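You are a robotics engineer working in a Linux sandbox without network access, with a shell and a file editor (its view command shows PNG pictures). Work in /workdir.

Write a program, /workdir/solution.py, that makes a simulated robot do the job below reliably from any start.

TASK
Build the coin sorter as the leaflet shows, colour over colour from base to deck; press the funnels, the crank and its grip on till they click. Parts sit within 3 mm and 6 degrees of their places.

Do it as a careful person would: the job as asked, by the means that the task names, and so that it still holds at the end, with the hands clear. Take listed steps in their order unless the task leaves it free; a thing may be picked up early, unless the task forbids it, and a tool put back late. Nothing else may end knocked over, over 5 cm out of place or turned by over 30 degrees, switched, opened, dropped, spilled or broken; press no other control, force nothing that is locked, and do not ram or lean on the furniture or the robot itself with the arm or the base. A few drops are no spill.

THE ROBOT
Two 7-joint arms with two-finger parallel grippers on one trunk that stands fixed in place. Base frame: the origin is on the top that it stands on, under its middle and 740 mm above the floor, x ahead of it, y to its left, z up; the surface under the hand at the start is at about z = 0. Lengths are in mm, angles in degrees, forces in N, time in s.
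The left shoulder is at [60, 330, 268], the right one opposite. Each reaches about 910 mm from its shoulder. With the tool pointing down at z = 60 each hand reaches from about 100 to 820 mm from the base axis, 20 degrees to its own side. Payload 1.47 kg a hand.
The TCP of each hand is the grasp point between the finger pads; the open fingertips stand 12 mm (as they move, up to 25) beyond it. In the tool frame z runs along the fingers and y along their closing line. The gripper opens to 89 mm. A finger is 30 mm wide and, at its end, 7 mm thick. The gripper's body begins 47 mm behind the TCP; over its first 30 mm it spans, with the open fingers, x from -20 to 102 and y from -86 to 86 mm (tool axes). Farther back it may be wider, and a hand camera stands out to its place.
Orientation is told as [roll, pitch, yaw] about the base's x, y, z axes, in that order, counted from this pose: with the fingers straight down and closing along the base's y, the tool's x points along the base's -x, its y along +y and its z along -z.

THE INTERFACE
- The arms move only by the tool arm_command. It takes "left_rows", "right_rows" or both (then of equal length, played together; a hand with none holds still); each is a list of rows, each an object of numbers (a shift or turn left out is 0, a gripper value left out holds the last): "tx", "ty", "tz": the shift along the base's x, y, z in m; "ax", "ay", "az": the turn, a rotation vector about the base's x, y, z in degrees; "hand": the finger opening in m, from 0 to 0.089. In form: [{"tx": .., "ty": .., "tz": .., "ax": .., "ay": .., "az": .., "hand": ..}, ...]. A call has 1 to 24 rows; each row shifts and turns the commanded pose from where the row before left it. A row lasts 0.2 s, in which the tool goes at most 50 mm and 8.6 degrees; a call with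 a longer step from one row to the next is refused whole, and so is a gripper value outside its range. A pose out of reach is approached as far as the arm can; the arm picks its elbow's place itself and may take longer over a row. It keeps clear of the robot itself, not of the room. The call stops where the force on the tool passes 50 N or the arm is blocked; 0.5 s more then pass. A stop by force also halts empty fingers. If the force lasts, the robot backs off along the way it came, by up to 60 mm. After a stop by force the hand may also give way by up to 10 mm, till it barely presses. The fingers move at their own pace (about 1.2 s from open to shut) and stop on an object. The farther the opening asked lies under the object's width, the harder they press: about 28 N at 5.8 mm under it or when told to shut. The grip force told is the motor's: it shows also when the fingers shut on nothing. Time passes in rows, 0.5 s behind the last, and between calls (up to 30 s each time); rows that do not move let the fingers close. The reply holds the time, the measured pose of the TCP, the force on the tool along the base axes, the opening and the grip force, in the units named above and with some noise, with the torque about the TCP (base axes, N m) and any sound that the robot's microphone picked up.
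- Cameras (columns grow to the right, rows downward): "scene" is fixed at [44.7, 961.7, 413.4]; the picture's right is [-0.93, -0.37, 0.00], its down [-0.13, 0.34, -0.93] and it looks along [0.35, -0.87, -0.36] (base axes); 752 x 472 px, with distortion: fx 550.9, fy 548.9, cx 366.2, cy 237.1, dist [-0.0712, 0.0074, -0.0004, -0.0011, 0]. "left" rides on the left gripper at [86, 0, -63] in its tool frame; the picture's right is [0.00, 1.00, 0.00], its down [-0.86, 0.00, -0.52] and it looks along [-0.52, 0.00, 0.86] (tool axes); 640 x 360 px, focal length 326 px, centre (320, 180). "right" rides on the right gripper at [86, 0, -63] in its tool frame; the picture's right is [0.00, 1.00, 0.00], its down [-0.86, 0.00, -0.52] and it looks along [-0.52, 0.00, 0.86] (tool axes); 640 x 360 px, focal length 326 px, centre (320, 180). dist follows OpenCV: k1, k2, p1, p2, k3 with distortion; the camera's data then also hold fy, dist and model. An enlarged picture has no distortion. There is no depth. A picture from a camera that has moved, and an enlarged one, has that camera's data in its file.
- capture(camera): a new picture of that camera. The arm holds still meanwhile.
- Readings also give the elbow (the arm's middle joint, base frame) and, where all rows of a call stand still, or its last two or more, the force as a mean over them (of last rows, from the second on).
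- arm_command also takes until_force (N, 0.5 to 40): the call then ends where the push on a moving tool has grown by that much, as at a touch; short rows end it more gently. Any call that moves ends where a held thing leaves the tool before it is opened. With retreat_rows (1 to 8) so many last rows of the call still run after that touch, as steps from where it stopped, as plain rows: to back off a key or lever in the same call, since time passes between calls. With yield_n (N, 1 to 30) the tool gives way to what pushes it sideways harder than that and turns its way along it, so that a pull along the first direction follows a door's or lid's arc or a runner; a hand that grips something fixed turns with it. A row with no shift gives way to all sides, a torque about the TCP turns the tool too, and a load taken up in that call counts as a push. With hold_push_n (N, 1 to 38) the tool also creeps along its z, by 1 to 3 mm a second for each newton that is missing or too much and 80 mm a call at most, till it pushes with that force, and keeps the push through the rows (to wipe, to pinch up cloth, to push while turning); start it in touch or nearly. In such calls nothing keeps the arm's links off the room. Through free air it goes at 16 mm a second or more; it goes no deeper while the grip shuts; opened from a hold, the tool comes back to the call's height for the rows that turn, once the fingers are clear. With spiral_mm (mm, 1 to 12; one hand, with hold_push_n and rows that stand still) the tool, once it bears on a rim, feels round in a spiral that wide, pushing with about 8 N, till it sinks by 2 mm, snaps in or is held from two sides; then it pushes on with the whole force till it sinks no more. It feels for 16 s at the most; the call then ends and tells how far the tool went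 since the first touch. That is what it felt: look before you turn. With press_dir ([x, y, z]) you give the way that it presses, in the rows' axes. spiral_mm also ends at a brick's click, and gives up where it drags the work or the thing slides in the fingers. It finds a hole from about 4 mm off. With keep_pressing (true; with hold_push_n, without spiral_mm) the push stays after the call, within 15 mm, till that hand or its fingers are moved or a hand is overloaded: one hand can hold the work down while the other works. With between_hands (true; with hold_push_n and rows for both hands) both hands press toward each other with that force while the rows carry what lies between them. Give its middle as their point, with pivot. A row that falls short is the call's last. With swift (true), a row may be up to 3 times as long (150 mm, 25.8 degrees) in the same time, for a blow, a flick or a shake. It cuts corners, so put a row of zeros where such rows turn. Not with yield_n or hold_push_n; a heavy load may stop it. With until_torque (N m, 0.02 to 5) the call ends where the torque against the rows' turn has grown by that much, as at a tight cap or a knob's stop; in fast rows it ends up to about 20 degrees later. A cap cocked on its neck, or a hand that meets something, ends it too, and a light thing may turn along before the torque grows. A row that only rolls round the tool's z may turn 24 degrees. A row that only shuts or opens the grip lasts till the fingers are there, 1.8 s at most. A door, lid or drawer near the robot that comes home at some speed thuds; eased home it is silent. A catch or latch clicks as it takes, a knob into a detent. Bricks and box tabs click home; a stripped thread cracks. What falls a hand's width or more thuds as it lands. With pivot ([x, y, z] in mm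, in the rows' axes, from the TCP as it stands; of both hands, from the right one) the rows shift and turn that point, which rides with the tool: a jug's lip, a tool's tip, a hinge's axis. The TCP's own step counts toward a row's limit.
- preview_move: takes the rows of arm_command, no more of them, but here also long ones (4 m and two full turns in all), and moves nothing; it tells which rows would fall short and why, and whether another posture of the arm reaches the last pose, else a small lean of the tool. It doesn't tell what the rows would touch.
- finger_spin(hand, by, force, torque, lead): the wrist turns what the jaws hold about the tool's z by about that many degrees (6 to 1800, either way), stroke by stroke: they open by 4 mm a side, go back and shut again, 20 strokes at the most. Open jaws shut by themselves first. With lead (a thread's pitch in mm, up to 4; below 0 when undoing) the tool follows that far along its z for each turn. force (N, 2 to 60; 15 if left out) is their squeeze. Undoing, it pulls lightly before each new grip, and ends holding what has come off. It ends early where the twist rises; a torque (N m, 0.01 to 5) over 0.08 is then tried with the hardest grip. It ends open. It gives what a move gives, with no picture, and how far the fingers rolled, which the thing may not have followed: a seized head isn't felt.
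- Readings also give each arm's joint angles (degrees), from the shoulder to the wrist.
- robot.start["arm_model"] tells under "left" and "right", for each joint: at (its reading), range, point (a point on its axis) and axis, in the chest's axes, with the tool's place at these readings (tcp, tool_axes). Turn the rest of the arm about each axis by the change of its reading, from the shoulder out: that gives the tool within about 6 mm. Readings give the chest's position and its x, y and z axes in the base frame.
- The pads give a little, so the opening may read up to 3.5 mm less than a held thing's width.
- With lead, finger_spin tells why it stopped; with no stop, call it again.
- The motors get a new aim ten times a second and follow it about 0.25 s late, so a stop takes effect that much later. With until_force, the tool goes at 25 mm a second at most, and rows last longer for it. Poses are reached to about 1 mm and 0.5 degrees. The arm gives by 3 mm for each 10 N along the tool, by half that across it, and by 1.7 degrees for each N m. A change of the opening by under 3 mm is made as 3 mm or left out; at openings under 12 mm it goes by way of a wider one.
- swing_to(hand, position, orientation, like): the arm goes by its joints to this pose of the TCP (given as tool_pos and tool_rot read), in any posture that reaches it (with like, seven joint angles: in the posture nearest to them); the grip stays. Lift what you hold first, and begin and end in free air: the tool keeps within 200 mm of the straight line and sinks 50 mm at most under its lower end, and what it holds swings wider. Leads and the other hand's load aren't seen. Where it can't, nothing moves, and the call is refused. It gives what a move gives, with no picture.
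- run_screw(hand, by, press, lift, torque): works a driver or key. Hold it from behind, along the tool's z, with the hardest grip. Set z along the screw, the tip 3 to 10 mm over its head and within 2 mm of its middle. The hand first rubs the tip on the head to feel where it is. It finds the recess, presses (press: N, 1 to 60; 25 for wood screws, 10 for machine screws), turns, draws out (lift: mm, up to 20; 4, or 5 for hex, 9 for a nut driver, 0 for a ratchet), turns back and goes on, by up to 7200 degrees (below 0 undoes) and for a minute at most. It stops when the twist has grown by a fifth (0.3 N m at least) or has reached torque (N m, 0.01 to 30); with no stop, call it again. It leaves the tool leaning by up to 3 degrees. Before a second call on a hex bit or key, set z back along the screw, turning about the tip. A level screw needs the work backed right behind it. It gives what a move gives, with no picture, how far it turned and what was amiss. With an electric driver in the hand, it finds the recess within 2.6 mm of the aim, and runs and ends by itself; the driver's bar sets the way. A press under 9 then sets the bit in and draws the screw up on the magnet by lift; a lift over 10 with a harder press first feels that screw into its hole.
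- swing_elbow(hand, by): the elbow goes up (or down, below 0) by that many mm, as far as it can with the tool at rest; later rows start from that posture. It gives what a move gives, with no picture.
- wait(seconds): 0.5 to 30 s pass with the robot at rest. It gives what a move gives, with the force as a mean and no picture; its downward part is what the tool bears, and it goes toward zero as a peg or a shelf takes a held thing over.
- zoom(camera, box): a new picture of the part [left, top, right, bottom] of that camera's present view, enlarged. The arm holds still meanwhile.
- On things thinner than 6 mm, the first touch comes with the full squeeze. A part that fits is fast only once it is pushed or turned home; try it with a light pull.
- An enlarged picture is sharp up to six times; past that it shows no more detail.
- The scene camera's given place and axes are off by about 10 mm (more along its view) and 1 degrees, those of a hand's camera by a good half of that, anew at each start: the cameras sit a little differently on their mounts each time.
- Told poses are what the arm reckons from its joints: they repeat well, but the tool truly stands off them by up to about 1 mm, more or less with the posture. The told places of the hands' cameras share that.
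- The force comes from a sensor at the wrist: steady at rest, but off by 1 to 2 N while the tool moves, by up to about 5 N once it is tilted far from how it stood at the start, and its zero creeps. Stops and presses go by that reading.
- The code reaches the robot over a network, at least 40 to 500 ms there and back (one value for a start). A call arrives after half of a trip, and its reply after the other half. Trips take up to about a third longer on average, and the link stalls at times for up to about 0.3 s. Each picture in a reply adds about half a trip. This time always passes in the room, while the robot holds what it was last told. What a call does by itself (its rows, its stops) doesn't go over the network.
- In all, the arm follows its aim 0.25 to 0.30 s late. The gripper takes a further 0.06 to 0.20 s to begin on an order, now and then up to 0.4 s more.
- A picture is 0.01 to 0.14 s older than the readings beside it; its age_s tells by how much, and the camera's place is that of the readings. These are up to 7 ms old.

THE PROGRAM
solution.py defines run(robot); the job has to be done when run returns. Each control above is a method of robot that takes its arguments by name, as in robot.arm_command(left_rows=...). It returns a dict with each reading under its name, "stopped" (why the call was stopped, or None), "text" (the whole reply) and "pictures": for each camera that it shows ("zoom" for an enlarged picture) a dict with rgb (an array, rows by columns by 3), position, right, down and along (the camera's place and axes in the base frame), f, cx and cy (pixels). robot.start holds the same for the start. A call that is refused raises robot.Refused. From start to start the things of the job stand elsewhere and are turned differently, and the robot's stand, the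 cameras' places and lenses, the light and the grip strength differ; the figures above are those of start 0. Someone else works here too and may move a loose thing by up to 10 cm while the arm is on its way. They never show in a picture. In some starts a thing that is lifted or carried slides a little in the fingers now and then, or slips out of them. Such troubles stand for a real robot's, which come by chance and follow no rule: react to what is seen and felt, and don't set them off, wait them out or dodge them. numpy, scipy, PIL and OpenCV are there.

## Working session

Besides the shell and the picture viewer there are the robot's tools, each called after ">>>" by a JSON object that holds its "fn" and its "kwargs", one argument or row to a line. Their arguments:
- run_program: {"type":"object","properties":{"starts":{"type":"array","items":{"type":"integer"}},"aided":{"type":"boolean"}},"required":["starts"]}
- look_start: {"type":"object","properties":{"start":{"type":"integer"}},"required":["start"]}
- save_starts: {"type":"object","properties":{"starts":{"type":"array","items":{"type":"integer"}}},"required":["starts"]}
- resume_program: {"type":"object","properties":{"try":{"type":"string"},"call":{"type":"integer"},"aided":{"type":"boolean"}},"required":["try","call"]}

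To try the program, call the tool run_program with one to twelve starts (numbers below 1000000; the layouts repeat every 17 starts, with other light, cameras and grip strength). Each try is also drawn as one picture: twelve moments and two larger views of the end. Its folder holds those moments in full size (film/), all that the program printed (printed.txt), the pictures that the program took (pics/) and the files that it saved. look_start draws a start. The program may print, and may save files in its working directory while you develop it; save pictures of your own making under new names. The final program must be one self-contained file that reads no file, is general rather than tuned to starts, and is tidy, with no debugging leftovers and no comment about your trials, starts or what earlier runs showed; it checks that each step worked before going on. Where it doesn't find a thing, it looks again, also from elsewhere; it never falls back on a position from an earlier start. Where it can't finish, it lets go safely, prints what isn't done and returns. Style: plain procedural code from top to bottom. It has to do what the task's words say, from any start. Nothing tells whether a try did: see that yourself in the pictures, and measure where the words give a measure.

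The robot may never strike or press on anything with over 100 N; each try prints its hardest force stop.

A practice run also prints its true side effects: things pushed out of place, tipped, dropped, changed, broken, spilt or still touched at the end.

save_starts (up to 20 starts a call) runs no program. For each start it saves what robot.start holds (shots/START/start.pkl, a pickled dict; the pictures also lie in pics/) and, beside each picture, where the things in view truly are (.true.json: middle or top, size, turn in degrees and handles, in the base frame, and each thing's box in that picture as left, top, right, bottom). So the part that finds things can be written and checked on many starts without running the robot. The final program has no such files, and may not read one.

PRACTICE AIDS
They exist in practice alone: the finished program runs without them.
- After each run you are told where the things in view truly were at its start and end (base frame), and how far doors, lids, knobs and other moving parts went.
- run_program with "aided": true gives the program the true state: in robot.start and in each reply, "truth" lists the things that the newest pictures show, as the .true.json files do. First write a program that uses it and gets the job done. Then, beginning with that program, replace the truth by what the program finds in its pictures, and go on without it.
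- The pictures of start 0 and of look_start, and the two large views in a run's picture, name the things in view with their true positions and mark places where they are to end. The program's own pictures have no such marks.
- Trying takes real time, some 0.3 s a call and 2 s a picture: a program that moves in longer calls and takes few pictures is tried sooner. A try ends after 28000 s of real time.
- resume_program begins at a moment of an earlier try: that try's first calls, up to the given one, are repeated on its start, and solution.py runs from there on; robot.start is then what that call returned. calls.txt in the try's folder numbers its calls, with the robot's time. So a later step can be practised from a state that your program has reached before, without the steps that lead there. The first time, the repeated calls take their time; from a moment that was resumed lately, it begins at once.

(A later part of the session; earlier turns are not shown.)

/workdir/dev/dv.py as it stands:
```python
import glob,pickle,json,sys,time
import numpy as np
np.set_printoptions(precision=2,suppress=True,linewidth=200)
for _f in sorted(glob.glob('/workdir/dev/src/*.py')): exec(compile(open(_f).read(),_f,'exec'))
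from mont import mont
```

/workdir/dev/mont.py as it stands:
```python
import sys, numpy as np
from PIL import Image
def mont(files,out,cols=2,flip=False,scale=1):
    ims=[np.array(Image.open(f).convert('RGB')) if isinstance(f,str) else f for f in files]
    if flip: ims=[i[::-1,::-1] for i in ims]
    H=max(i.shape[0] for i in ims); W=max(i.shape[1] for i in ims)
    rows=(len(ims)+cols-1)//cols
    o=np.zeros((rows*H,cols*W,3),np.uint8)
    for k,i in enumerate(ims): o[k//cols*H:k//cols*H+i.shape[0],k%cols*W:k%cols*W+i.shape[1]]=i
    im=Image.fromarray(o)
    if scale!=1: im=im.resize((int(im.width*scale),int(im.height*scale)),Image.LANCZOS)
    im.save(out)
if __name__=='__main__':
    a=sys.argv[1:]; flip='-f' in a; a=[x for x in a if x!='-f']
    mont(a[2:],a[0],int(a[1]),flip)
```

>>> {"fn": "run_program", "kwargs": {
  "starts": [35,36,37,38,39,40,41,43,44,47,49,50],
  "aided": true
}}

```text
start 35: the program ran to its end; ended at 80 s after 50 calls; force stops 0; side effects: none; picture: runs/011_start35/film.png
truly, at the start (base frame, mm): sorter base middle [286.0, 31.0, 11.0], turned -169.0 degrees; dime sorting tube middle [355.0, -145.0, 40.0], turned -9.0 degrees; cent sorting tube middle [462.0, -158.0, 32.0], turned -5.0 degrees; nickel sorting tube middle [335.0, -334.0, 40.0], turned -90.0 degrees; quarter sorting tube middle [324.0, -228.0, 40.0], turned -24.0 degrees; sorter pillar middle [407.0, -136.0, 64.0], turned -90.0 degrees; sorter pillar middle [407.0, -202.0, 64.0], turned -90.0 degrees; sorter pillar middle [407.0, -268.0, 64.0], turned -90.0 degrees; sorter pillar middle [407.0, -334.0, 64.0], turned -90.0 degrees; sorting deck middle [430.0, 385.0, 37.0], turned -90.0 degrees; hopper ring middle [268.0, 243.0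, 26.0], turned -90.0 degrees; star wheel middle [201.0, 380.0, 36.0], turned -5.0 degrees; dime funnel middle [263.0, -202.0, 21.0], turned -90.0 degrees; cent funnel middle [172.0, -228.0, 13.0], turned -63.0 degrees; nickel funnel middle [213.0, -132.0, 18.0], turned -115.0 degrees; quarter funnel middle [247.0, -300.0, 21.0], turned -170.0 degrees
truly, at the end (base frame, mm): sorter base middle [286.0, 31.0, 11.0], turned -169.0 degrees; dime sorting tube middle [355.0, -145.0, 40.0], turned -9.0 degrees; cent sorting tube middle [462.0, -158.0, 32.0], turned -5.0 degrees; nickel sorting tube middle [335.0, -334.0, 40.0], turned -90.0 degrees; quarter sorting tube middle [324.0, -228.0, 40.0], turned -24.0 degrees; sorter pillar middle [407.0, -136.0, 64.0], turned -90.0 degrees; sorter pillar middle [407.0, -202.0, 64.0], turned -90.0 degrees; sorter pillar middle [407.0, -334.0, 64.0], turned -90.0 degrees; sorting deck middle [430.0, 385.0, 37.0], turned -90.0 degrees; hopper ring middle [268.0, 243.0, 26.0], turned -90.0 degrees; star wheel middle [201.0, 380.0, 36.0], turned -5.0 degrees; dime funnel middle [263.0, -202.0, 21.0], turned -90.0 degrees; cent funnel middle [172.0, -228.0, 13.0], turned -63.0 degrees; nickel funnel middle [213.0, -132.0, 18.0], turned -115.0 degrees; quarter funnel middle [247.0, -300.0, 21.0], turned -170.0 degrees; sorter crank middle [411.0, 231.0, 19.0], turned 107.0 degrees
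8 0

start 36: the program ran to its end; ended at 95 s after 52 calls; force stops 0; side effects: none; picture: runs/011_start36/film.png
truly, at the start (base frame, mm): sorter base middle [343.0, 145.0, 11.0], turned -82.0 degrees; dime sorting tube middle [360.0, -184.0, 40.0], turned 79.0 degrees; cent sorting tube middle [464.0, -60.0, 32.0], turned 69.0 degrees; nickel sorting tube middle [335.0, -234.0, 40.0], turned -90.0 degrees; quarter sorting tube middle [355.0, -60.0, 40.0], turned -23.0 degrees; sorter pillar middle [407.0, -36.0, 64.0], turned -90.0 degrees; sorter pillar middle [407.0, -102.0, 64.0], turned -90.0 degrees; sorter pillar middle [407.0, -168.0, 64.0], turned -90.0 degrees; sorter pillar middle [407.0, -234.0, 64.0], turned -90.0 degrees; sorting deck middle [430.0, 485.0, 37.0], turned -90.0 degrees; star wheel middle [260.0, 510.0, 36.0], turned -90.0 degrees; dime funnel middle [464.0, -232.0, 13.0], turned 17.0 degrees; cent funnel middle [270.0, -171.0, 21.0], turned -148.0 degrees; nickel funnel middle [287.0, -8.0, 21.0], turned 60.0 degrees; quarter funnel middle [141.0, -192.0, 13.0], turned 37.0 degrees; sorter crank middle [423.0, 342.0, 19.0], turned 128.0 degrees
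truly, at the end (base frame, mm): sorter base middle [343.0, 145.0, 11.0], turned -82.0 degrees; dime sorting tube middle [360.0, -184.0, 40.0], turned 79.0 degrees; cent sorting tube middle [464.0, -60.0, 32.0], turned 69.0 degrees; quarter sorting tube middle [355.0, -60.0, 40.0], turned -23.0 degrees; sorter pillar middle [407.0, -36.0, 64.0], turned -90.0 degrees; sorter pillar middle [407.0, -102.0, 64.0], turned -90.0 degrees; sorter pillar middle [407.0, -168.0, 64.0], turned -90.0 degrees; sorter pillar middle [407.0, -234.0, 64.0], turned -90.0 degrees; sorting deck middle [430.0, 485.0, 37.0], turned -90.0 degrees; hopper ring middle [251.0, 362.0, 26.0], turned -8.0 degrees; star wheel middle [260.0, 510.0, 36.0], turned -90.0 degrees; dime funnel middle [464.0, -232.0, 13.0], turned 17.0 degrees; cent funnel middle [270.0, -171.0, 21.0], turned -148.0 degrees; nickel funnel middle [287.0, -8.0, 21.0], turned 60.0 degrees; quarter funnel middle [141.0, -192.0, 13.0], turned 37.0 degrees; sorter crank middle [423.0, 342.0, 19.0], turned 128.0 degrees
8 0

start 37: the program ran to its end; ended at 93 s after 53 calls; force stops 0; side effects: none; picture: runs/011_start37/film.png
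truly, at the start (base frame, mm): sorter base middle [222.0, 86.0, 11.0], turned -11.0 degrees; dime sorting tube middle [301.0, -253.0, 40.0], turned 25.0 degrees; cent sorting tube middle [297.0, -74.0, 40.0], turned -179.0 degrees; nickel sorting tube middle [413.0, -263.0, 32.0], turned -170.0 degrees; quarter sorting tube middle [285.0, -152.0, 40.0], turned -90.0 degrees; sorter pillar middle [357.0, -86.0, 64.0], turned -90.0 degrees; sorter pillar middle [357.0, -152.0, 64.0], turned -90.0 degrees; sorter pillar middle [357.0, -218.0, 64.0], turned -90.0 degrees; sorter pillar middle [357.0, -284.0, 64.0], turned -90.0 degrees; sorting deck middle [380.0, 435.0, 37.0], turned -90.0 degrees; hopper ring middle [218.0, 293.0, 26.0], turned -90.0 degrees; star wheel middle [210.0, 460.0, 36.0], turned -90.0 degrees; dime funnel middle [213.0, -152.0, 21.0], turned -90.0 degrees; cent funnel middle [236.0, -276.0, 21.0], turned -78.0 degrees; nickel funnel middle [184.0, -86.0, 21.0], turned 18.0 degrees; quarter funnel middle [15.0, -196.0, 13.0], turned 107.0 degrees
truly, at the end (base frame, mm): sorter base middle [222.0, 86.0, 11.0], turned -11.0 degrees; dime sorting tube middle [301.0, -253.0, 40.0], turned 25.0 degrees; cent sorting tube middle [297.0, -74.0, 40.0], turned -179.0 degrees; nickel sorting tube middle [413.0, -263.0, 32.0], turned -170.0 degrees; quarter sorting tube middle [285.0, -152.0, 40.0], turned -90.0 degrees; sorter pillar middle [357.0, -86.0, 64.0], turned -90.0 degrees; sorter pillar middle [357.0, -152.0, 64.0], turned -90.0 degrees; sorter pillar middle [357.0, -218.0, 64.0], turned -90.0 degrees; sorter pillar middle [357.0, -284.0, 64.0], turned -90.0 degrees; sorting deck middle [380.0, 435.0, 37.0], turned -90.0 degrees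; hopper ring middle [218.0, 293.0, 26.0], turned -90.0 degrees; star wheel middle [210.0, 460.0, 36.0], turned -90.0 degrees; dime funnel middle [213.0, -152.0, 21.0], turned -90.0 degrees; nickel funnel middle [184.0, -86.0, 21.0], turned 18.0 degrees; quarter funnel middle [15.0, -196.0, 13.0], turned 107.0 degrees; sorter crank middle [361.0, 284.0, 19.0], turned -27.0 degrees
8 0

start 38: the program ran to its end; ended at 94 s after 52 calls; force stops 0; side effects: none; picture: runs/011_start38/film.png
truly, at the start (base frame, mm): sorter base middle [286.0, 139.0, 11.0], turned -98.0 degrees; dime sorting tube middle [337.0, -227.0, 40.0], turned 51.0 degrees; cent sorting tube middle [343.0, -7.0, 40.0], turned 11.0 degrees; nickel sorting tube middle [267.0, -49.0, 40.0], turned -155.0 degrees; quarter sorting tube middle [488.0, -147.0, 16.0], turned 86.0 degrees; sorter pillar middle [407.0, -36.0, 64.0], turned -90.0 degrees; sorter pillar middle [407.0, -102.0, 64.0], turned -90.0 degrees; sorter pillar middle [407.0, -168.0, 64.0], turned -90.0 degrees; sorter pillar middle [407.0, -234.0, 64.0], turned -90.0 degrees; sorting deck middle [430.0, 485.0, 37.0], turned -90.0 degrees; hopper ring middle [259.0, 351.0, 26.0], turned 173.0 degrees; star wheel middle [260.0, 510.0, 36.0], turned -90.0 degrees; dime funnel middle [263.0, -102.0, 21.0], turned -90.0 degrees; cent funnel middle [269.0, -187.0, 21.0], turned -10.0 degrees; nickel funnel middle [350.0, -99.0, 21.0], turned -55.0 degrees; quarter funnel middle [137.0, -221.0, 13.0], turned 48.0 degrees
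truly, at the end (base frame, mm): sorter base middle [286.0, 139.0, 11.0], turned -98.0 degrees; dime sorting tube middle [337.0, -227.0, 40.0], turned 51.0 degrees; cent sorting tube middle [343.0, -7.0, 40.0], turned 11.0 degrees; nickel sorting tube middle [267.0, -49.0, 40.0], turned -155.0 degrees; quarter sorting tube middle [488.0, -147.0, 16.0], turned 86.0 degrees; sorter pillar middle [407.0, -36.0, 64.0], turned -90.0 degrees; sorter pillar middle [407.0, -102.0, 64.0], turned -90.0 degrees; sorter pillar middle [407.0, -168.0, 64.0], turned -90.0 degrees; sorter pillar middle [407.0, -234.0, 64.0], turned -90.0 degrees; sorting deck middle [430.0, 485.0, 37.0], turned -90.0 degrees; hopper ring middle [259.0, 351.0, 26.0], turned 173.0 degrees; star wheel middle [260.0, 510.0, 36.0], turned -90.0 degrees; dime funnel middle [263.0, -102.0, 21.0], turned -90.0 degrees; cent funnel middle [269.0, -187.0, 21.0], turned -10.0 degrees; nickel funnel middle [350.0, -99.0, 21.0], turned -55.0 degrees; quarter funnel middle [137.0, -221.0, 13.0], turned 48.0 degrees
8 0

start 39: the program ran to its end; ended at 105 s after 51 calls; force stops 0; side effects: none; picture: runs/011_start39/film.png
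truly, at the start (base frame, mm): sorter base middle [381.0, 35.0, 11.0], turned 106.0 degrees; dime sorting tube middle [495.0, -104.0, 13.0], turned 93.0 degrees; cent sorting tube middle [461.0, -214.0, 32.0], turned 146.0 degrees; nickel sorting tube middle [350.0, -265.0, 40.0], turned 110.0 degrees; quarter sorting tube middle [337.0, -204.0, 40.0], turned -91.0 degrees; sorter pillar middle [410.0, -139.0, 64.0], turned -91.0 degrees; sorter pillar middle [409.0, -205.0, 64.0], turned -91.0 degrees; sorter pillar middle [407.0, -271.0, 64.0], turned -91.0 degrees; sorter pillar middle [406.0, -337.0, 64.0], turned -91.0 degrees; sorting deck middle [424.0, 384.0, 37.0], turned -91.0 degrees; hopper ring middle [260.0, 243.0, 26.0], turned -91.0 degrees; star wheel middle [218.0, 438.0, 36.0], turned -30.0 degrees; dime funnel middle [346.0, -133.0, 21.0], turned 72.0 degrees; cent funnel middle [234.0, -350.0, 21.0], turned -147.0 degrees; nickel funnel middle [236.0, -138.0, 21.0], turned 92.0 degrees; quarter funnel middle [251.0, -228.0, 21.0], turned -56.0 degrees
truly, at the end (base frame, mm): sorter base middle [381.0, 35.0, 11.0], turned 106.0 degrees; dime sorting tube middle [495.0, -104.0, 13.0], turned 93.0 degrees; cent sorting tube middle [461.0, -214.0, 32.0], turned 146.0 degrees; nickel sorting tube middle [350.0, -265.0, 40.0], turned 110.0 degrees; sorter pillar middle [410.0, -139.0, 64.0], turned -91.0 degrees; sorter pillar middle [409.0, -205.0, 64.0], turned -91.0 degrees; sorter pillar middle [407.0, -271.0, 64.0], turned -91.0 degrees; sorter pillar middle [406.0, -337.0, 64.0], turned -91.0 degrees; sorting deck middle [424.0, 384.0, 37.0], turned -91.0 degrees; hopper ring middle [260.0, 243.0, 26.0], turned -91.0 degrees; star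 wheel middle [218.0, 438.0, 36.0], turned -30.0 degrees; dime funnel middle [346.0, -133.0, 21.0], turned 72.0 degrees; cent funnel middle [234.0, -350.0, 21.0], turned -147.0 degrees; nickel funnel middle [236.0, -138.0, 21.0], turned 92.0 degrees; quarter funnel middle [251.0, -228.0, 21.0], turned -56.0 degrees; sorter crank middle [412.0, 248.0, 19.0], turned -95.0 degrees
8 0

start 40: the program ran to its end; ended at 111 s after 59 calls; force stops 0; side effects: none; picture: runs/011_start40/film.png
truly, at the start (base frame, mm): sorter base middle [344.0, 133.0, 11.0], turned -95.0 degrees; dime sorting tube middle [338.0, -221.0, 40.0], turned -143.0 degrees; cent sorting tube middle [357.0, -153.0, 40.0], turned -1.0 degrees; nickel sorting tube middle [491.0, -60.0, 14.0], turned -88.0 degrees; quarter sorting tube middle [207.0, -79.0, 32.0], turned 157.0 degrees; sorter pillar middle [407.0, -36.0, 64.0], turned -90.0 degrees; sorter pillar middle [407.0, -102.0, 64.0], turned -90.0 degrees; sorter pillar middle [407.0, -168.0, 64.0], turned -90.0 degrees; sorter pillar middle [407.0, -234.0, 64.0], turned -90.0 degrees; sorting deck middle [431.0, 498.0, 37.0], turned -91.0 degrees; hopper ring middle [266.0, 376.0, 26.0], turned -2.0 degrees; star wheel middle [242.0, 533.0, 36.0], turned 49.0 degrees; dime funnel middle [258.0, -14.0, 21.0], turned 95.0 degrees; nickel funnel middle [461.0, -235.0, 17.0], turned 14.0 degrees; quarter funnel middle [263.0, -168.0, 21.0], turned -90.0 degrees; sorter crank middle [441.0, 360.0, 19.0], turned -61.0 degrees
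truly, at the end (base frame, mm): sorter base middle [344.0, 133.0, 11.0], turned -95.0 degrees; dime sorting tube middle [338.0, -221.0, 40.0], turned -143.0 degrees; nickel sorting tube middle [491.0, -60.0, 14.0], turned -88.0 degrees; quarter sorting tube middle [207.0, -79.0, 32.0], turned 157.0 degrees; sorter pillar middle [407.0, -36.0, 64.0], turned -90.0 degrees; sorter pillar middle [407.0, -102.0, 64.0], turned -90.0 degrees; sorter pillar middle [407.0, -234.0, 64.0], turned -90.0 degrees; sorting deck middle [431.0, 498.0, 37.0], turned -91.0 degrees; hopper ring middle [266.0, 376.0, 26.0], turned -2.0 degrees; star wheel middle [242.0, 533.0, 36.0], turned 49.0 degrees; dime funnel middle [258.0, -14.0, 21.0], turned 95.0 degrees; cent funnel middle [160.0, -192.0, 13.0], turned -62.0 degrees; nickel funnel middle [461.0, -235.0, 17.0], turned 14.0 degrees; quarter funnel middle [263.0, -168.0, 21.0], turned -90.0 degrees; sorter crank middle [441.0, 360.0, 19.0], turned -61.0 degrees; crank grip middle [503.0, 196.0, 11.0], turned -164.0 degrees
8 0

start 41: the program ran to its end; ended at 91 s after 50 calls; force stops 0; side effects: none; picture: runs/011_start41/film.png
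truly, at the start (base frame, mm): sorter base middle [423.0, 30.0, 11.0], turned 4.0 degrees; dime sorting tube middle [483.0, -303.0, 13.0], turned 86.0 degrees; cent sorting tube middle [503.0, -203.0, 13.0], turned 87.0 degrees; nickel sorting tube middle [335.0, -334.0, 40.0], turned -90.0 degrees; quarter sorting tube middle [334.0, -170.0, 40.0], turned -67.0 degrees; sorter pillar middle [407.0, -136.0, 64.0], turned -90.0 degrees; sorter pillar middle [407.0, -202.0, 64.0], turned -90.0 degrees; sorter pillar middle [407.0, -268.0, 64.0], turned -90.0 degrees; sorter pillar middle [407.0, -334.0, 64.0], turned -90.0 degrees; sorting deck middle [430.0, 385.0, 37.0], turned -90.0 degrees; hopper ring middle [268.0, 243.0, 26.0], turned -90.0 degrees; star wheel middle [260.0, 410.0, 36.0], turned -90.0 degrees; dime funnel middle [319.0, -263.0, 21.0], turned -4.0 degrees; cent funnel middle [282.0, -337.0, 21.0], turned 4.0 degrees; nickel funnel middle [275.0, -110.0, 21.0], turned -3.0 degrees; quarter funnel middle [177.0, -327.0, 13.0], turned -112.0 degrees
truly, at the end (base frame, mm): sorter base middle [423.0, 30.0, 11.0], turned 4.0 degrees; dime sorting tube middle [483.0, -303.0, 13.0], turned 86.0 degrees; cent sorting tube middle [503.0, -203.0, 13.0], turned 87.0 degrees; sorter pillar middle [407.0, -136.0, 64.0], turned -90.0 degrees; sorting deck middle [430.0, 385.0, 37.0], turned -90.0 degrees; hopper ring middle [268.0, 243.0, 26.0], turned -90.0 degrees; star wheel middle [260.0, 410.0, 36.0], turned -90.0 degrees; dime funnel middle [319.0, -263.0, 21.0], turned -4.0 degrees; cent funnel middle [282.0, -337.0, 21.0], turned 4.0 degrees; nickel funnel middle [275.0, -110.0, 21.0], turned -3.0 degrees; sorter crank middle [407.0, 225.0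, 19.0], turned 0.0 degrees; crank grip middle [522.0, 231.0, 19.0], turned 84.0 degrees; tube parts board middle [335.0, -235.0, 10.0], turned -90.0 degrees; coin sorter leaflet middle [661.0, -3.0, 133.0], turned -90.0 degrees; hopper parts board middle [360.0, 325.0, 10.0], turned -90.0 degrees
8 0

start 43: the program ran to its end; ended at 94 s after 51 calls; force stops 0; side effects: none; picture: runs/011_start43/film.png
truly, at the start (base frame, mm): sorter base middle [282.0, 140.0, 11.0], turned -9.0 degrees; dime sorting tube middle [485.0, -198.0, 12.0], turned -89.0 degrees; cent sorting tube middle [462.0, -73.0, 32.0], turned 119.0 degrees; nickel sorting tube middle [302.0, -222.0, 40.0], turned 177.0 degrees; quarter sorting tube middle [347.0, -120.0, 40.0], turned 72.0 degrees; sorter pillar middle [407.0, -36.0, 64.0], turned -90.0 degrees; sorter pillar middle [407.0, -102.0, 64.0], turned -90.0 degrees; sorter pillar middle [407.0, -168.0, 64.0], turned -90.0 degrees; sorter pillar middle [407.0, -234.0, 64.0], turned -90.0 degrees; sorting deck middle [430.0, 485.0, 37.0], turned -90.0 degrees; hopper ring middle [268.0, 343.0, 26.0], turned -90.0 degrees; star wheel middle [236.0, 538.0, 36.0], turned -156.0 degrees; dime funnel middle [330.0, -34.0, 21.0], turned 37.0 degrees; cent funnel middle [142.0, -187.0, 13.0], turned -30.0 degrees; nickel funnel middle [205.0, -89.0, 13.0], turned 42.0 degrees; quarter funnel middle [263.0, -168.0, 21.0], turned -90.0 degrees
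truly, at the end (base frame, mm): sorter base middle [282.0, 140.0, 11.0], turned -9.0 degrees; cent sorting tube middle [462.0, -73.0, 32.0], turned 119.0 degrees; nickel sorting tube middle [302.0, -222.0, 40.0], turned 177.0 degrees; quarter sorting tube middle [347.0, -120.0, 40.0], turned 72.0 degrees; sorter pillar middle [407.0, -36.0, 64.0], turned -90.0 degrees; sorter pillar middle [407.0, -102.0, 64.0], turned -90.0 degrees; sorting deck middle [430.0, 485.0, 37.0], turned -90.0 degrees; hopper ring middle [268.0, 343.0, 26.0], turned -90.0 degrees; star wheel middle [236.0, 538.0, 36.0], turned -156.0 degrees; dime funnel middle [330.0, -34.0, 21.0], turned 37.0 degrees; cent funnel middle [142.0, -187.0, 13.0], turned -30.0 degrees; nickel funnel middle [205.0, -89.0, 13.0], turned 42.0 degrees; quarter funnel middle [263.0, -168.0, 21.0], turned -90.0 degrees; sorter crank middle [393.0, 293.0, 19.0], turned -155.0 degrees; crank grip middle [523.0, 177.0, 11.0], turned 161.0 degrees; hopper parts board middle [360.0, 425.0, 10.0], turned -90.0 degrees
8 0

start 44: the program ran to its end; ended at 90 s after 51 calls; force stops 0; side effects: none; picture: runs/011_start44/film.png
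truly, at the start (base frame, mm): sorter base middle [285.0, 136.0, 11.0], turned 83.0 degrees; dime sorting tube middle [335.0, -168.0, 40.0], turned -90.0 degrees; cent sorting tube middle [459.0, -127.0, 32.0], turned -149.0 degrees; nickel sorting tube middle [493.0, -209.0, 14.0], turned 86.0 degrees; quarter sorting tube middle [315.0, -114.0, 40.0], turned -96.0 degrees; sorter pillar middle [407.0, -36.0, 64.0], turned -90.0 degrees; sorter pillar middle [407.0, -102.0, 64.0], turned -90.0 degrees; sorter pillar middle [407.0, -168.0, 64.0], turned -90.0 degrees; sorter pillar middle [407.0, -234.0, 64.0], turned -90.0 degrees; sorting deck middle [430.0, 485.0, 37.0], turned -90.0 degrees; hopper ring middle [261.0, 370.0, 26.0], turned 88.0 degrees; star wheel middle [260.0, 510.0, 36.0], turned -90.0 degrees; dime funnel middle [263.0, -102.0, 21.0], turned -90.0 degrees; nickel funnel middle [240.0, -31.0, 21.0], turned -157.0 degrees; quarter funnel middle [240.0, -221.0, 21.0], turned 79.0 degrees; sorter crank middle [445.0, 351.0, 19.0], turned -107.0 degrees
truly, at the end (base frame, mm): sorter base middle [285.0, 136.0, 11.0], turned 83.0 degrees; dime sorting tube middle [335.0, -168.0, 40.0], turned -90.0 degrees; cent sorting tube middle [459.0, -127.0, 32.0], turned -149.0 degrees; nickel sorting tube middle [493.0, -209.0, 14.0], turned 86.0 degrees; quarter sorting tube middle [315.0, -114.0, 40.0], turned -96.0 degrees; sorter pillar middle [407.0, -36.0, 64.0], turned -90.0 degrees; sorter pillar middle [407.0, -102.0, 64.0], turned -90.0 degrees; sorter pillar middle [407.0, -168.0, 64.0], turned -90.0 degrees; sorter pillar middle [407.0, -234.0, 64.0], turned -90.0 degrees; sorting deck middle [430.0, 485.0, 37.0], turned -90.0 degrees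; hopper ring middle [261.0, 370.0, 26.0], turned 88.0 degrees; star wheel middle [260.0, 510.0, 36.0], turned -90.0 degrees; dime funnel middle [263.0, -102.0, 21.0], turned -90.0 degrees; cent funnel middle [82.0, -185.0, 13.0], turned -178.0 degrees; nickel funnel middle [240.0, -31.0, 21.0], turned -157.0 degrees; quarter funnel middle [240.0, -221.0, 21.0], turned 79.0 degrees
8 0

start 47: the program ran to its end; ended at 91 s after 50 calls; force stops 0; side effects: none; picture: runs/011_start47/film.png
truly, at the start (base frame, mm): sorter base middle [290.0, 94.0, 11.0], turned -99.0 degrees; dime sorting tube middle [438.0, -233.0, 13.0], turned -92.0 degrees; cent sorting tube middle [222.0, -137.0, 40.0], turned 156.0 degrees; nickel sorting tube middle [310.0, -280.0, 40.0], turned -70.0 degrees; quarter sorting tube middle [414.0, -104.0, 32.0], turned 164.0 degrees; sorter pillar middle [357.0, -86.0, 64.0], turned -90.0 degrees; sorter pillar middle [357.0, -152.0, 64.0], turned -90.0 degrees; sorter pillar middle [357.0, -218.0, 64.0], turned -90.0 degrees; sorter pillar middle [357.0, -284.0, 64.0], turned -90.0 degrees; sorting deck middle [380.0, 435.0, 37.0], turned -90.0 degrees; hopper ring middle [218.0, 293.0, 26.0], turned -90.0 degrees; star wheel middle [190.0, 464.0, 36.0], turned 66.0 degrees; dime funnel middle [276.0, -196.0, 21.0], turned 111.0 degrees; nickel funnel middle [160.0, -86.0, 17.0], turned 110.0 degrees; quarter funnel middle [229.0, -280.0, 21.0], turned -19.0 degrees; sorter crank middle [372.0, 297.0, 19.0], turned 85.0 degrees
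truly, at the end (base frame, mm): sorter base middle [290.0, 94.0, 11.0], turned -99.0 degrees; cent sorting tube middle [222.0, -137.0, 40.0], turned 156.0 degrees; nickel sorting tube middle [310.0, -280.0, 40.0], turned -70.0 degrees; quarter sorting tube middle [414.0, -104.0, 32.0], turned 164.0 degrees; sorter pillar middle [357.0, -86.0, 64.0], turned -90.0 degrees; sorter pillar middle [357.0, -284.0, 64.0], turned -90.0 degrees; sorting deck middle [380.0, 435.0, 37.0], turned -90.0 degrees; hopper ring middle [218.0, 293.0, 26.0], turned -90.0 degrees; star wheel middle [190.0, 464.0, 36.0], turned 66.0 degrees; dime funnel middle [276.0, -196.0, 21.0], turned 111.0 degrees; nickel funnel middle [160.0, -86.0, 17.0], turned 110.0 degrees; quarter funnel middle [229.0, -280.0, 21.0], turned -19.0 degrees; sorter crank middle [372.0, 297.0, 19.0], turned 85.0 degrees; crank grip middle [463.0, -6.0, 11.0], turned -25.0 degrees; hopper parts board middle [310.0, 375.0, 10.0], turned -90.0 degrees; tube parts board middle [285.0, -185.0, 10.0], turned -90.0 degrees
8 0

start 49: the program ran to its end; ended at 98 s after 51 calls; force stops 0; side effects: none; picture: runs/011_start49/film.png
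truly, at the start (base frame, mm): sorter base middle [351.0, 134.0, 11.0], turned -180.0 degrees; dime sorting tube middle [365.0, -209.0, 40.0], turned -23.0 degrees; cent sorting tube middle [460.0, -5.0, 32.0], turned 79.0 degrees; nickel sorting tube middle [206.0, -104.0, 32.0], turned -178.0 degrees; quarter sorting tube middle [464.0, -158.0, 32.0], turned 20.0 degrees; sorter pillar middle [407.0, -36.0, 64.0], turned -90.0 degrees; sorter pillar middle [407.0, -102.0, 64.0], turned -90.0 degrees; sorter pillar middle [407.0, -168.0, 64.0], turned -90.0 degrees; sorter pillar middle [407.0, -234.0, 64.0], turned -90.0 degrees; sorting deck middle [430.0, 485.0, 37.0], turned -90.0 degrees; hopper ring middle [268.0, 343.0, 26.0], turned -90.0 degrees; star wheel middle [218.0, 536.0, 36.0], turned -179.0 degrees; dime funnel middle [333.0, -19.0, 21.0], turned -149.0 degrees; cent funnel middle [145.0, -134.0, 13.0], turned 66.0 degrees; nickel funnel middle [462.0, -78.0, 17.0], turned 131.0 degrees; quarter funnel middle [217.0, -251.0, 19.0], turned -156.0 degrees
truly, at the end (base frame, mm): sorter base middle [351.0, 134.0, 11.0], turned -180.0 degrees; dime sorting tube middle [365.0, -209.0, 40.0], turned -23.0 degrees; cent sorting tube middle [460.0, -5.0, 32.0], turned 79.0 degrees; nickel sorting tube middle [206.0, -104.0, 32.0], turned -178.0 degrees; quarter sorting tube middle [464.0, -158.0, 32.0], turned 20.0 degrees; sorter pillar middle [407.0, -36.0, 64.0], turned -90.0 degrees; sorter pillar middle [407.0, -102.0, 64.0], turned -90.0 degrees; sorter pillar middle [407.0, -168.0, 64.0], turned -90.0 degrees; sorting deck middle [430.0, 485.0, 37.0], turned -90.0 degrees; hopper ring middle [268.0, 343.0, 26.0], turned -90.0 degrees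; star wheel middle [218.0, 536.0, 36.0], turned -179.0 degrees; dime funnel middle [333.0, -19.0, 21.0], turned -149.0 degrees; cent funnel middle [145.0, -134.0, 13.0], turned 66.0 degrees; nickel funnel middle [462.0, -78.0, 17.0], turned 131.0 degrees; quarter funnel middle [217.0, -251.0, 19.0], turned -156.0 degrees; sorter crank middle [410.0, 301.0, 19.0], turned 26.0 degrees
8 0

start 50: the program ran to its end; ended at 106 s after 52 calls; force stops 0; side effects: none; picture: runs/011_start50/film.png
truly, at the start (base frame, mm): sorter base middle [416.0, 115.0, 11.0], turned -94.0 degrees; dime sorting tube middle [361.0, -175.0, 40.0], turned -91.0 degrees; cent sorting tube middle [353.0, -53.0, 40.0], turned -74.0 degrees; nickel sorting tube middle [335.0, -234.0, 40.0], turned -90.0 degrees; quarter sorting tube middle [323.0, -116.0, 40.0], turned 106.0 degrees; sorter pillar middle [407.0, -36.0, 64.0], turned -90.0 degrees; sorter pillar middle [407.0, -102.0, 64.0], turned -90.0 degrees; sorter pillar middle [407.0, -168.0, 64.0], turned -90.0 degrees; sorter pillar middle [407.0, -234.0, 64.0], turned -90.0 degrees; sorting deck middle [425.0, 485.0, 37.0], turned -89.0 degrees; hopper ring middle [264.0, 342.0, 26.0], turned -89.0 degrees; star wheel middle [255.0, 509.0, 36.0], turned -89.0 degrees; dime funnel middle [263.0, -102.0, 21.0], turned -90.0 degrees; cent funnel middle [249.0, -195.0, 21.0], turned -110.0 degrees; nickel funnel middle [261.0, -7.0, 21.0], turned 157.0 degrees; quarter funnel middle [133.0, -140.0, 13.0], turned 132.0 degrees
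truly, at the end (base frame, mm): sorter base middle [416.0, 115.0, 11.0], turned -94.0 degrees; dime sorting tube middle [361.0, -175.0, 40.0], turned -91.0 degrees; cent sorting tube middle [353.0, -53.0, 40.0], turned -74.0 degrees; quarter sorting tube middle [323.0, -116.0, 40.0], turned 106.0 degrees; sorter pillar middle [407.0, -36.0, 64.0], turned -90.0 degrees; sorter pillar middle [407.0, -102.0, 64.0], turned -90.0 degrees; sorter pillar middle [407.0, -234.0, 64.0], turned -90.0 degrees; sorting deck middle [425.0, 485.0, 37.0], turned -89.0 degrees; hopper ring middle [264.0, 342.0, 26.0], turned -89.0 degrees; star wheel middle [255.0, 509.0, 36.0], turned -89.0 degrees; dime funnel middle [263.0, -102.0, 21.0], turned -90.0 degrees; cent funnel middle [249.0, -195.0, 21.0], turned -110.0 degrees; nickel funnel middle [261.0, -7.0, 21.0], turned 157.0 degrees; quarter funnel middle [133.0, -140.0, 13.0], turned 132.0 degrees; sorter crank middle [403.0, 325.0, 19.0], turned 1.0 degrees; crank grip middle [513.0, 307.0, 19.0], turned 2.0 degrees
8 0
```

```bash
cd /workdir/dev && cat >> dv.py <<'E'
STARTS=[35,36,37,38,39,40,41,43,44,47,49,50]
def load(s): return pickle.load(open(f'/workdir/runs/011_start{s}/shots.pkl','rb'))
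E
python - <<'E'
from dv import *
for s in STARTS:
    D=load(s); seen=set()
    for t in D['truth']:
        if any(k in t['name'] for k in('leaflet','grip')) or (s in(35,37) and not any(k in t['name'] for k in('tube','funnel','pillar'))) or 'board' in t['name'] and s==35: print(s,{k:v for k,v in t.items() if k!='box'})
    print(s,len(D['truth']),len(D['survey']),[len(v) for v in D['cal'].values()])
E
python - <<'E'
from dv import *
mont([load(s)['survey'][k].rgb for s,k in((35,0),(36,7),(38,1),(39,0),(40,4),(41,1),(43,2),(44,5))],'/tmp/a.png',2)
E
```

```text
35 {'name': 'sorter base', 'centre': [286.0, 31.0, 11.0], 'size': [184.0, 184.0, 21.0], 'yaw': -169.0, 'tilt': 0, 'foot_top_z': [0.0, 21.0]}
35 {'name': 'sorting deck', 'centre': [430.0, 385.0, 37.0], 'size': [170.0, 170.0, 34.0], 'yaw': -90.0, 'tilt': 0, 'foot_top_z': [20.0, 54.0]}
35 {'name': 'hopper ring', 'centre': [268.0, 243.0, 26.0], 'size': [126.0, 126.0, 36.0], 'yaw': -90.0, 'tilt': 0, 'foot_top_z': [8.0, 44.0]}
35 {'name': 'star wheel', 'centre': [201.0, 380.0, 36.0], 'size': [114.0, 114.0, 55.0], 'yaw': -5.0, 'tilt': 0, 'foot_top_z': [8.0, 63.0]}
35 16 8 [5, 5]
36 17 8 [5, 5]
37 {'name': 'sorter base', 'centre': [222.0, 86.0, 11.0], 'size': [184.0, 184.0, 21.0], 'yaw': -11.0, 'tilt': 0, 'foot_top_z': [0.0, 21.0]}
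37 {'name': 'sorting deck', 'centre': [380.0, 435.0, 37.0], 'size': [170.0, 170.0, 34.0], 'yaw': -90.0, 'tilt': 0, 'foot_top_z': [20.0, 54.0]}
37 {'name': 'hopper ring', 'centre': [218.0, 293.0, 26.0], 'size': [126.0, 126.0, 36.0], 'yaw': -90.0, 'tilt': 0, 'foot_top_z': [8.0, 44.0]}
37 {'name': 'star wheel', 'centre': [210.0, 460.0, 36.0], 'size': [114.0, 114.0, 55.0], 'yaw': -90.0, 'tilt': 0, 'foot_top_z': [8.0, 63.0]}
37 16 8 [5, 5]
38 16 8 [5, 5]
39 16 8 [5, 5]
40 {'name': 'crank grip', 'centre': [503.0, 196.0, 11.0], 'size': [21.0, 21.0, 29.0], 'yaw': -164.0, 'tilt': 90, 'foot_top_z': [0.0, 21.0]}
40 {'name': 'coin sorter leaflet', 'centre': [659.0, 224.0, 133.0], 'size': [420.0, 193.0, 265.0], 'yaw': -87.0, 'tilt': 0, 'foot_top_z': [0.0, 265.0]}
40 20 8 [5, 5]
41 16 8 [5, 5]
43 16 8 [5, 5]
44 17 8 [5, 5]
47 17 8 [5, 5]
49 16 8 [5, 5]
50 16 8 [5, 5]
```

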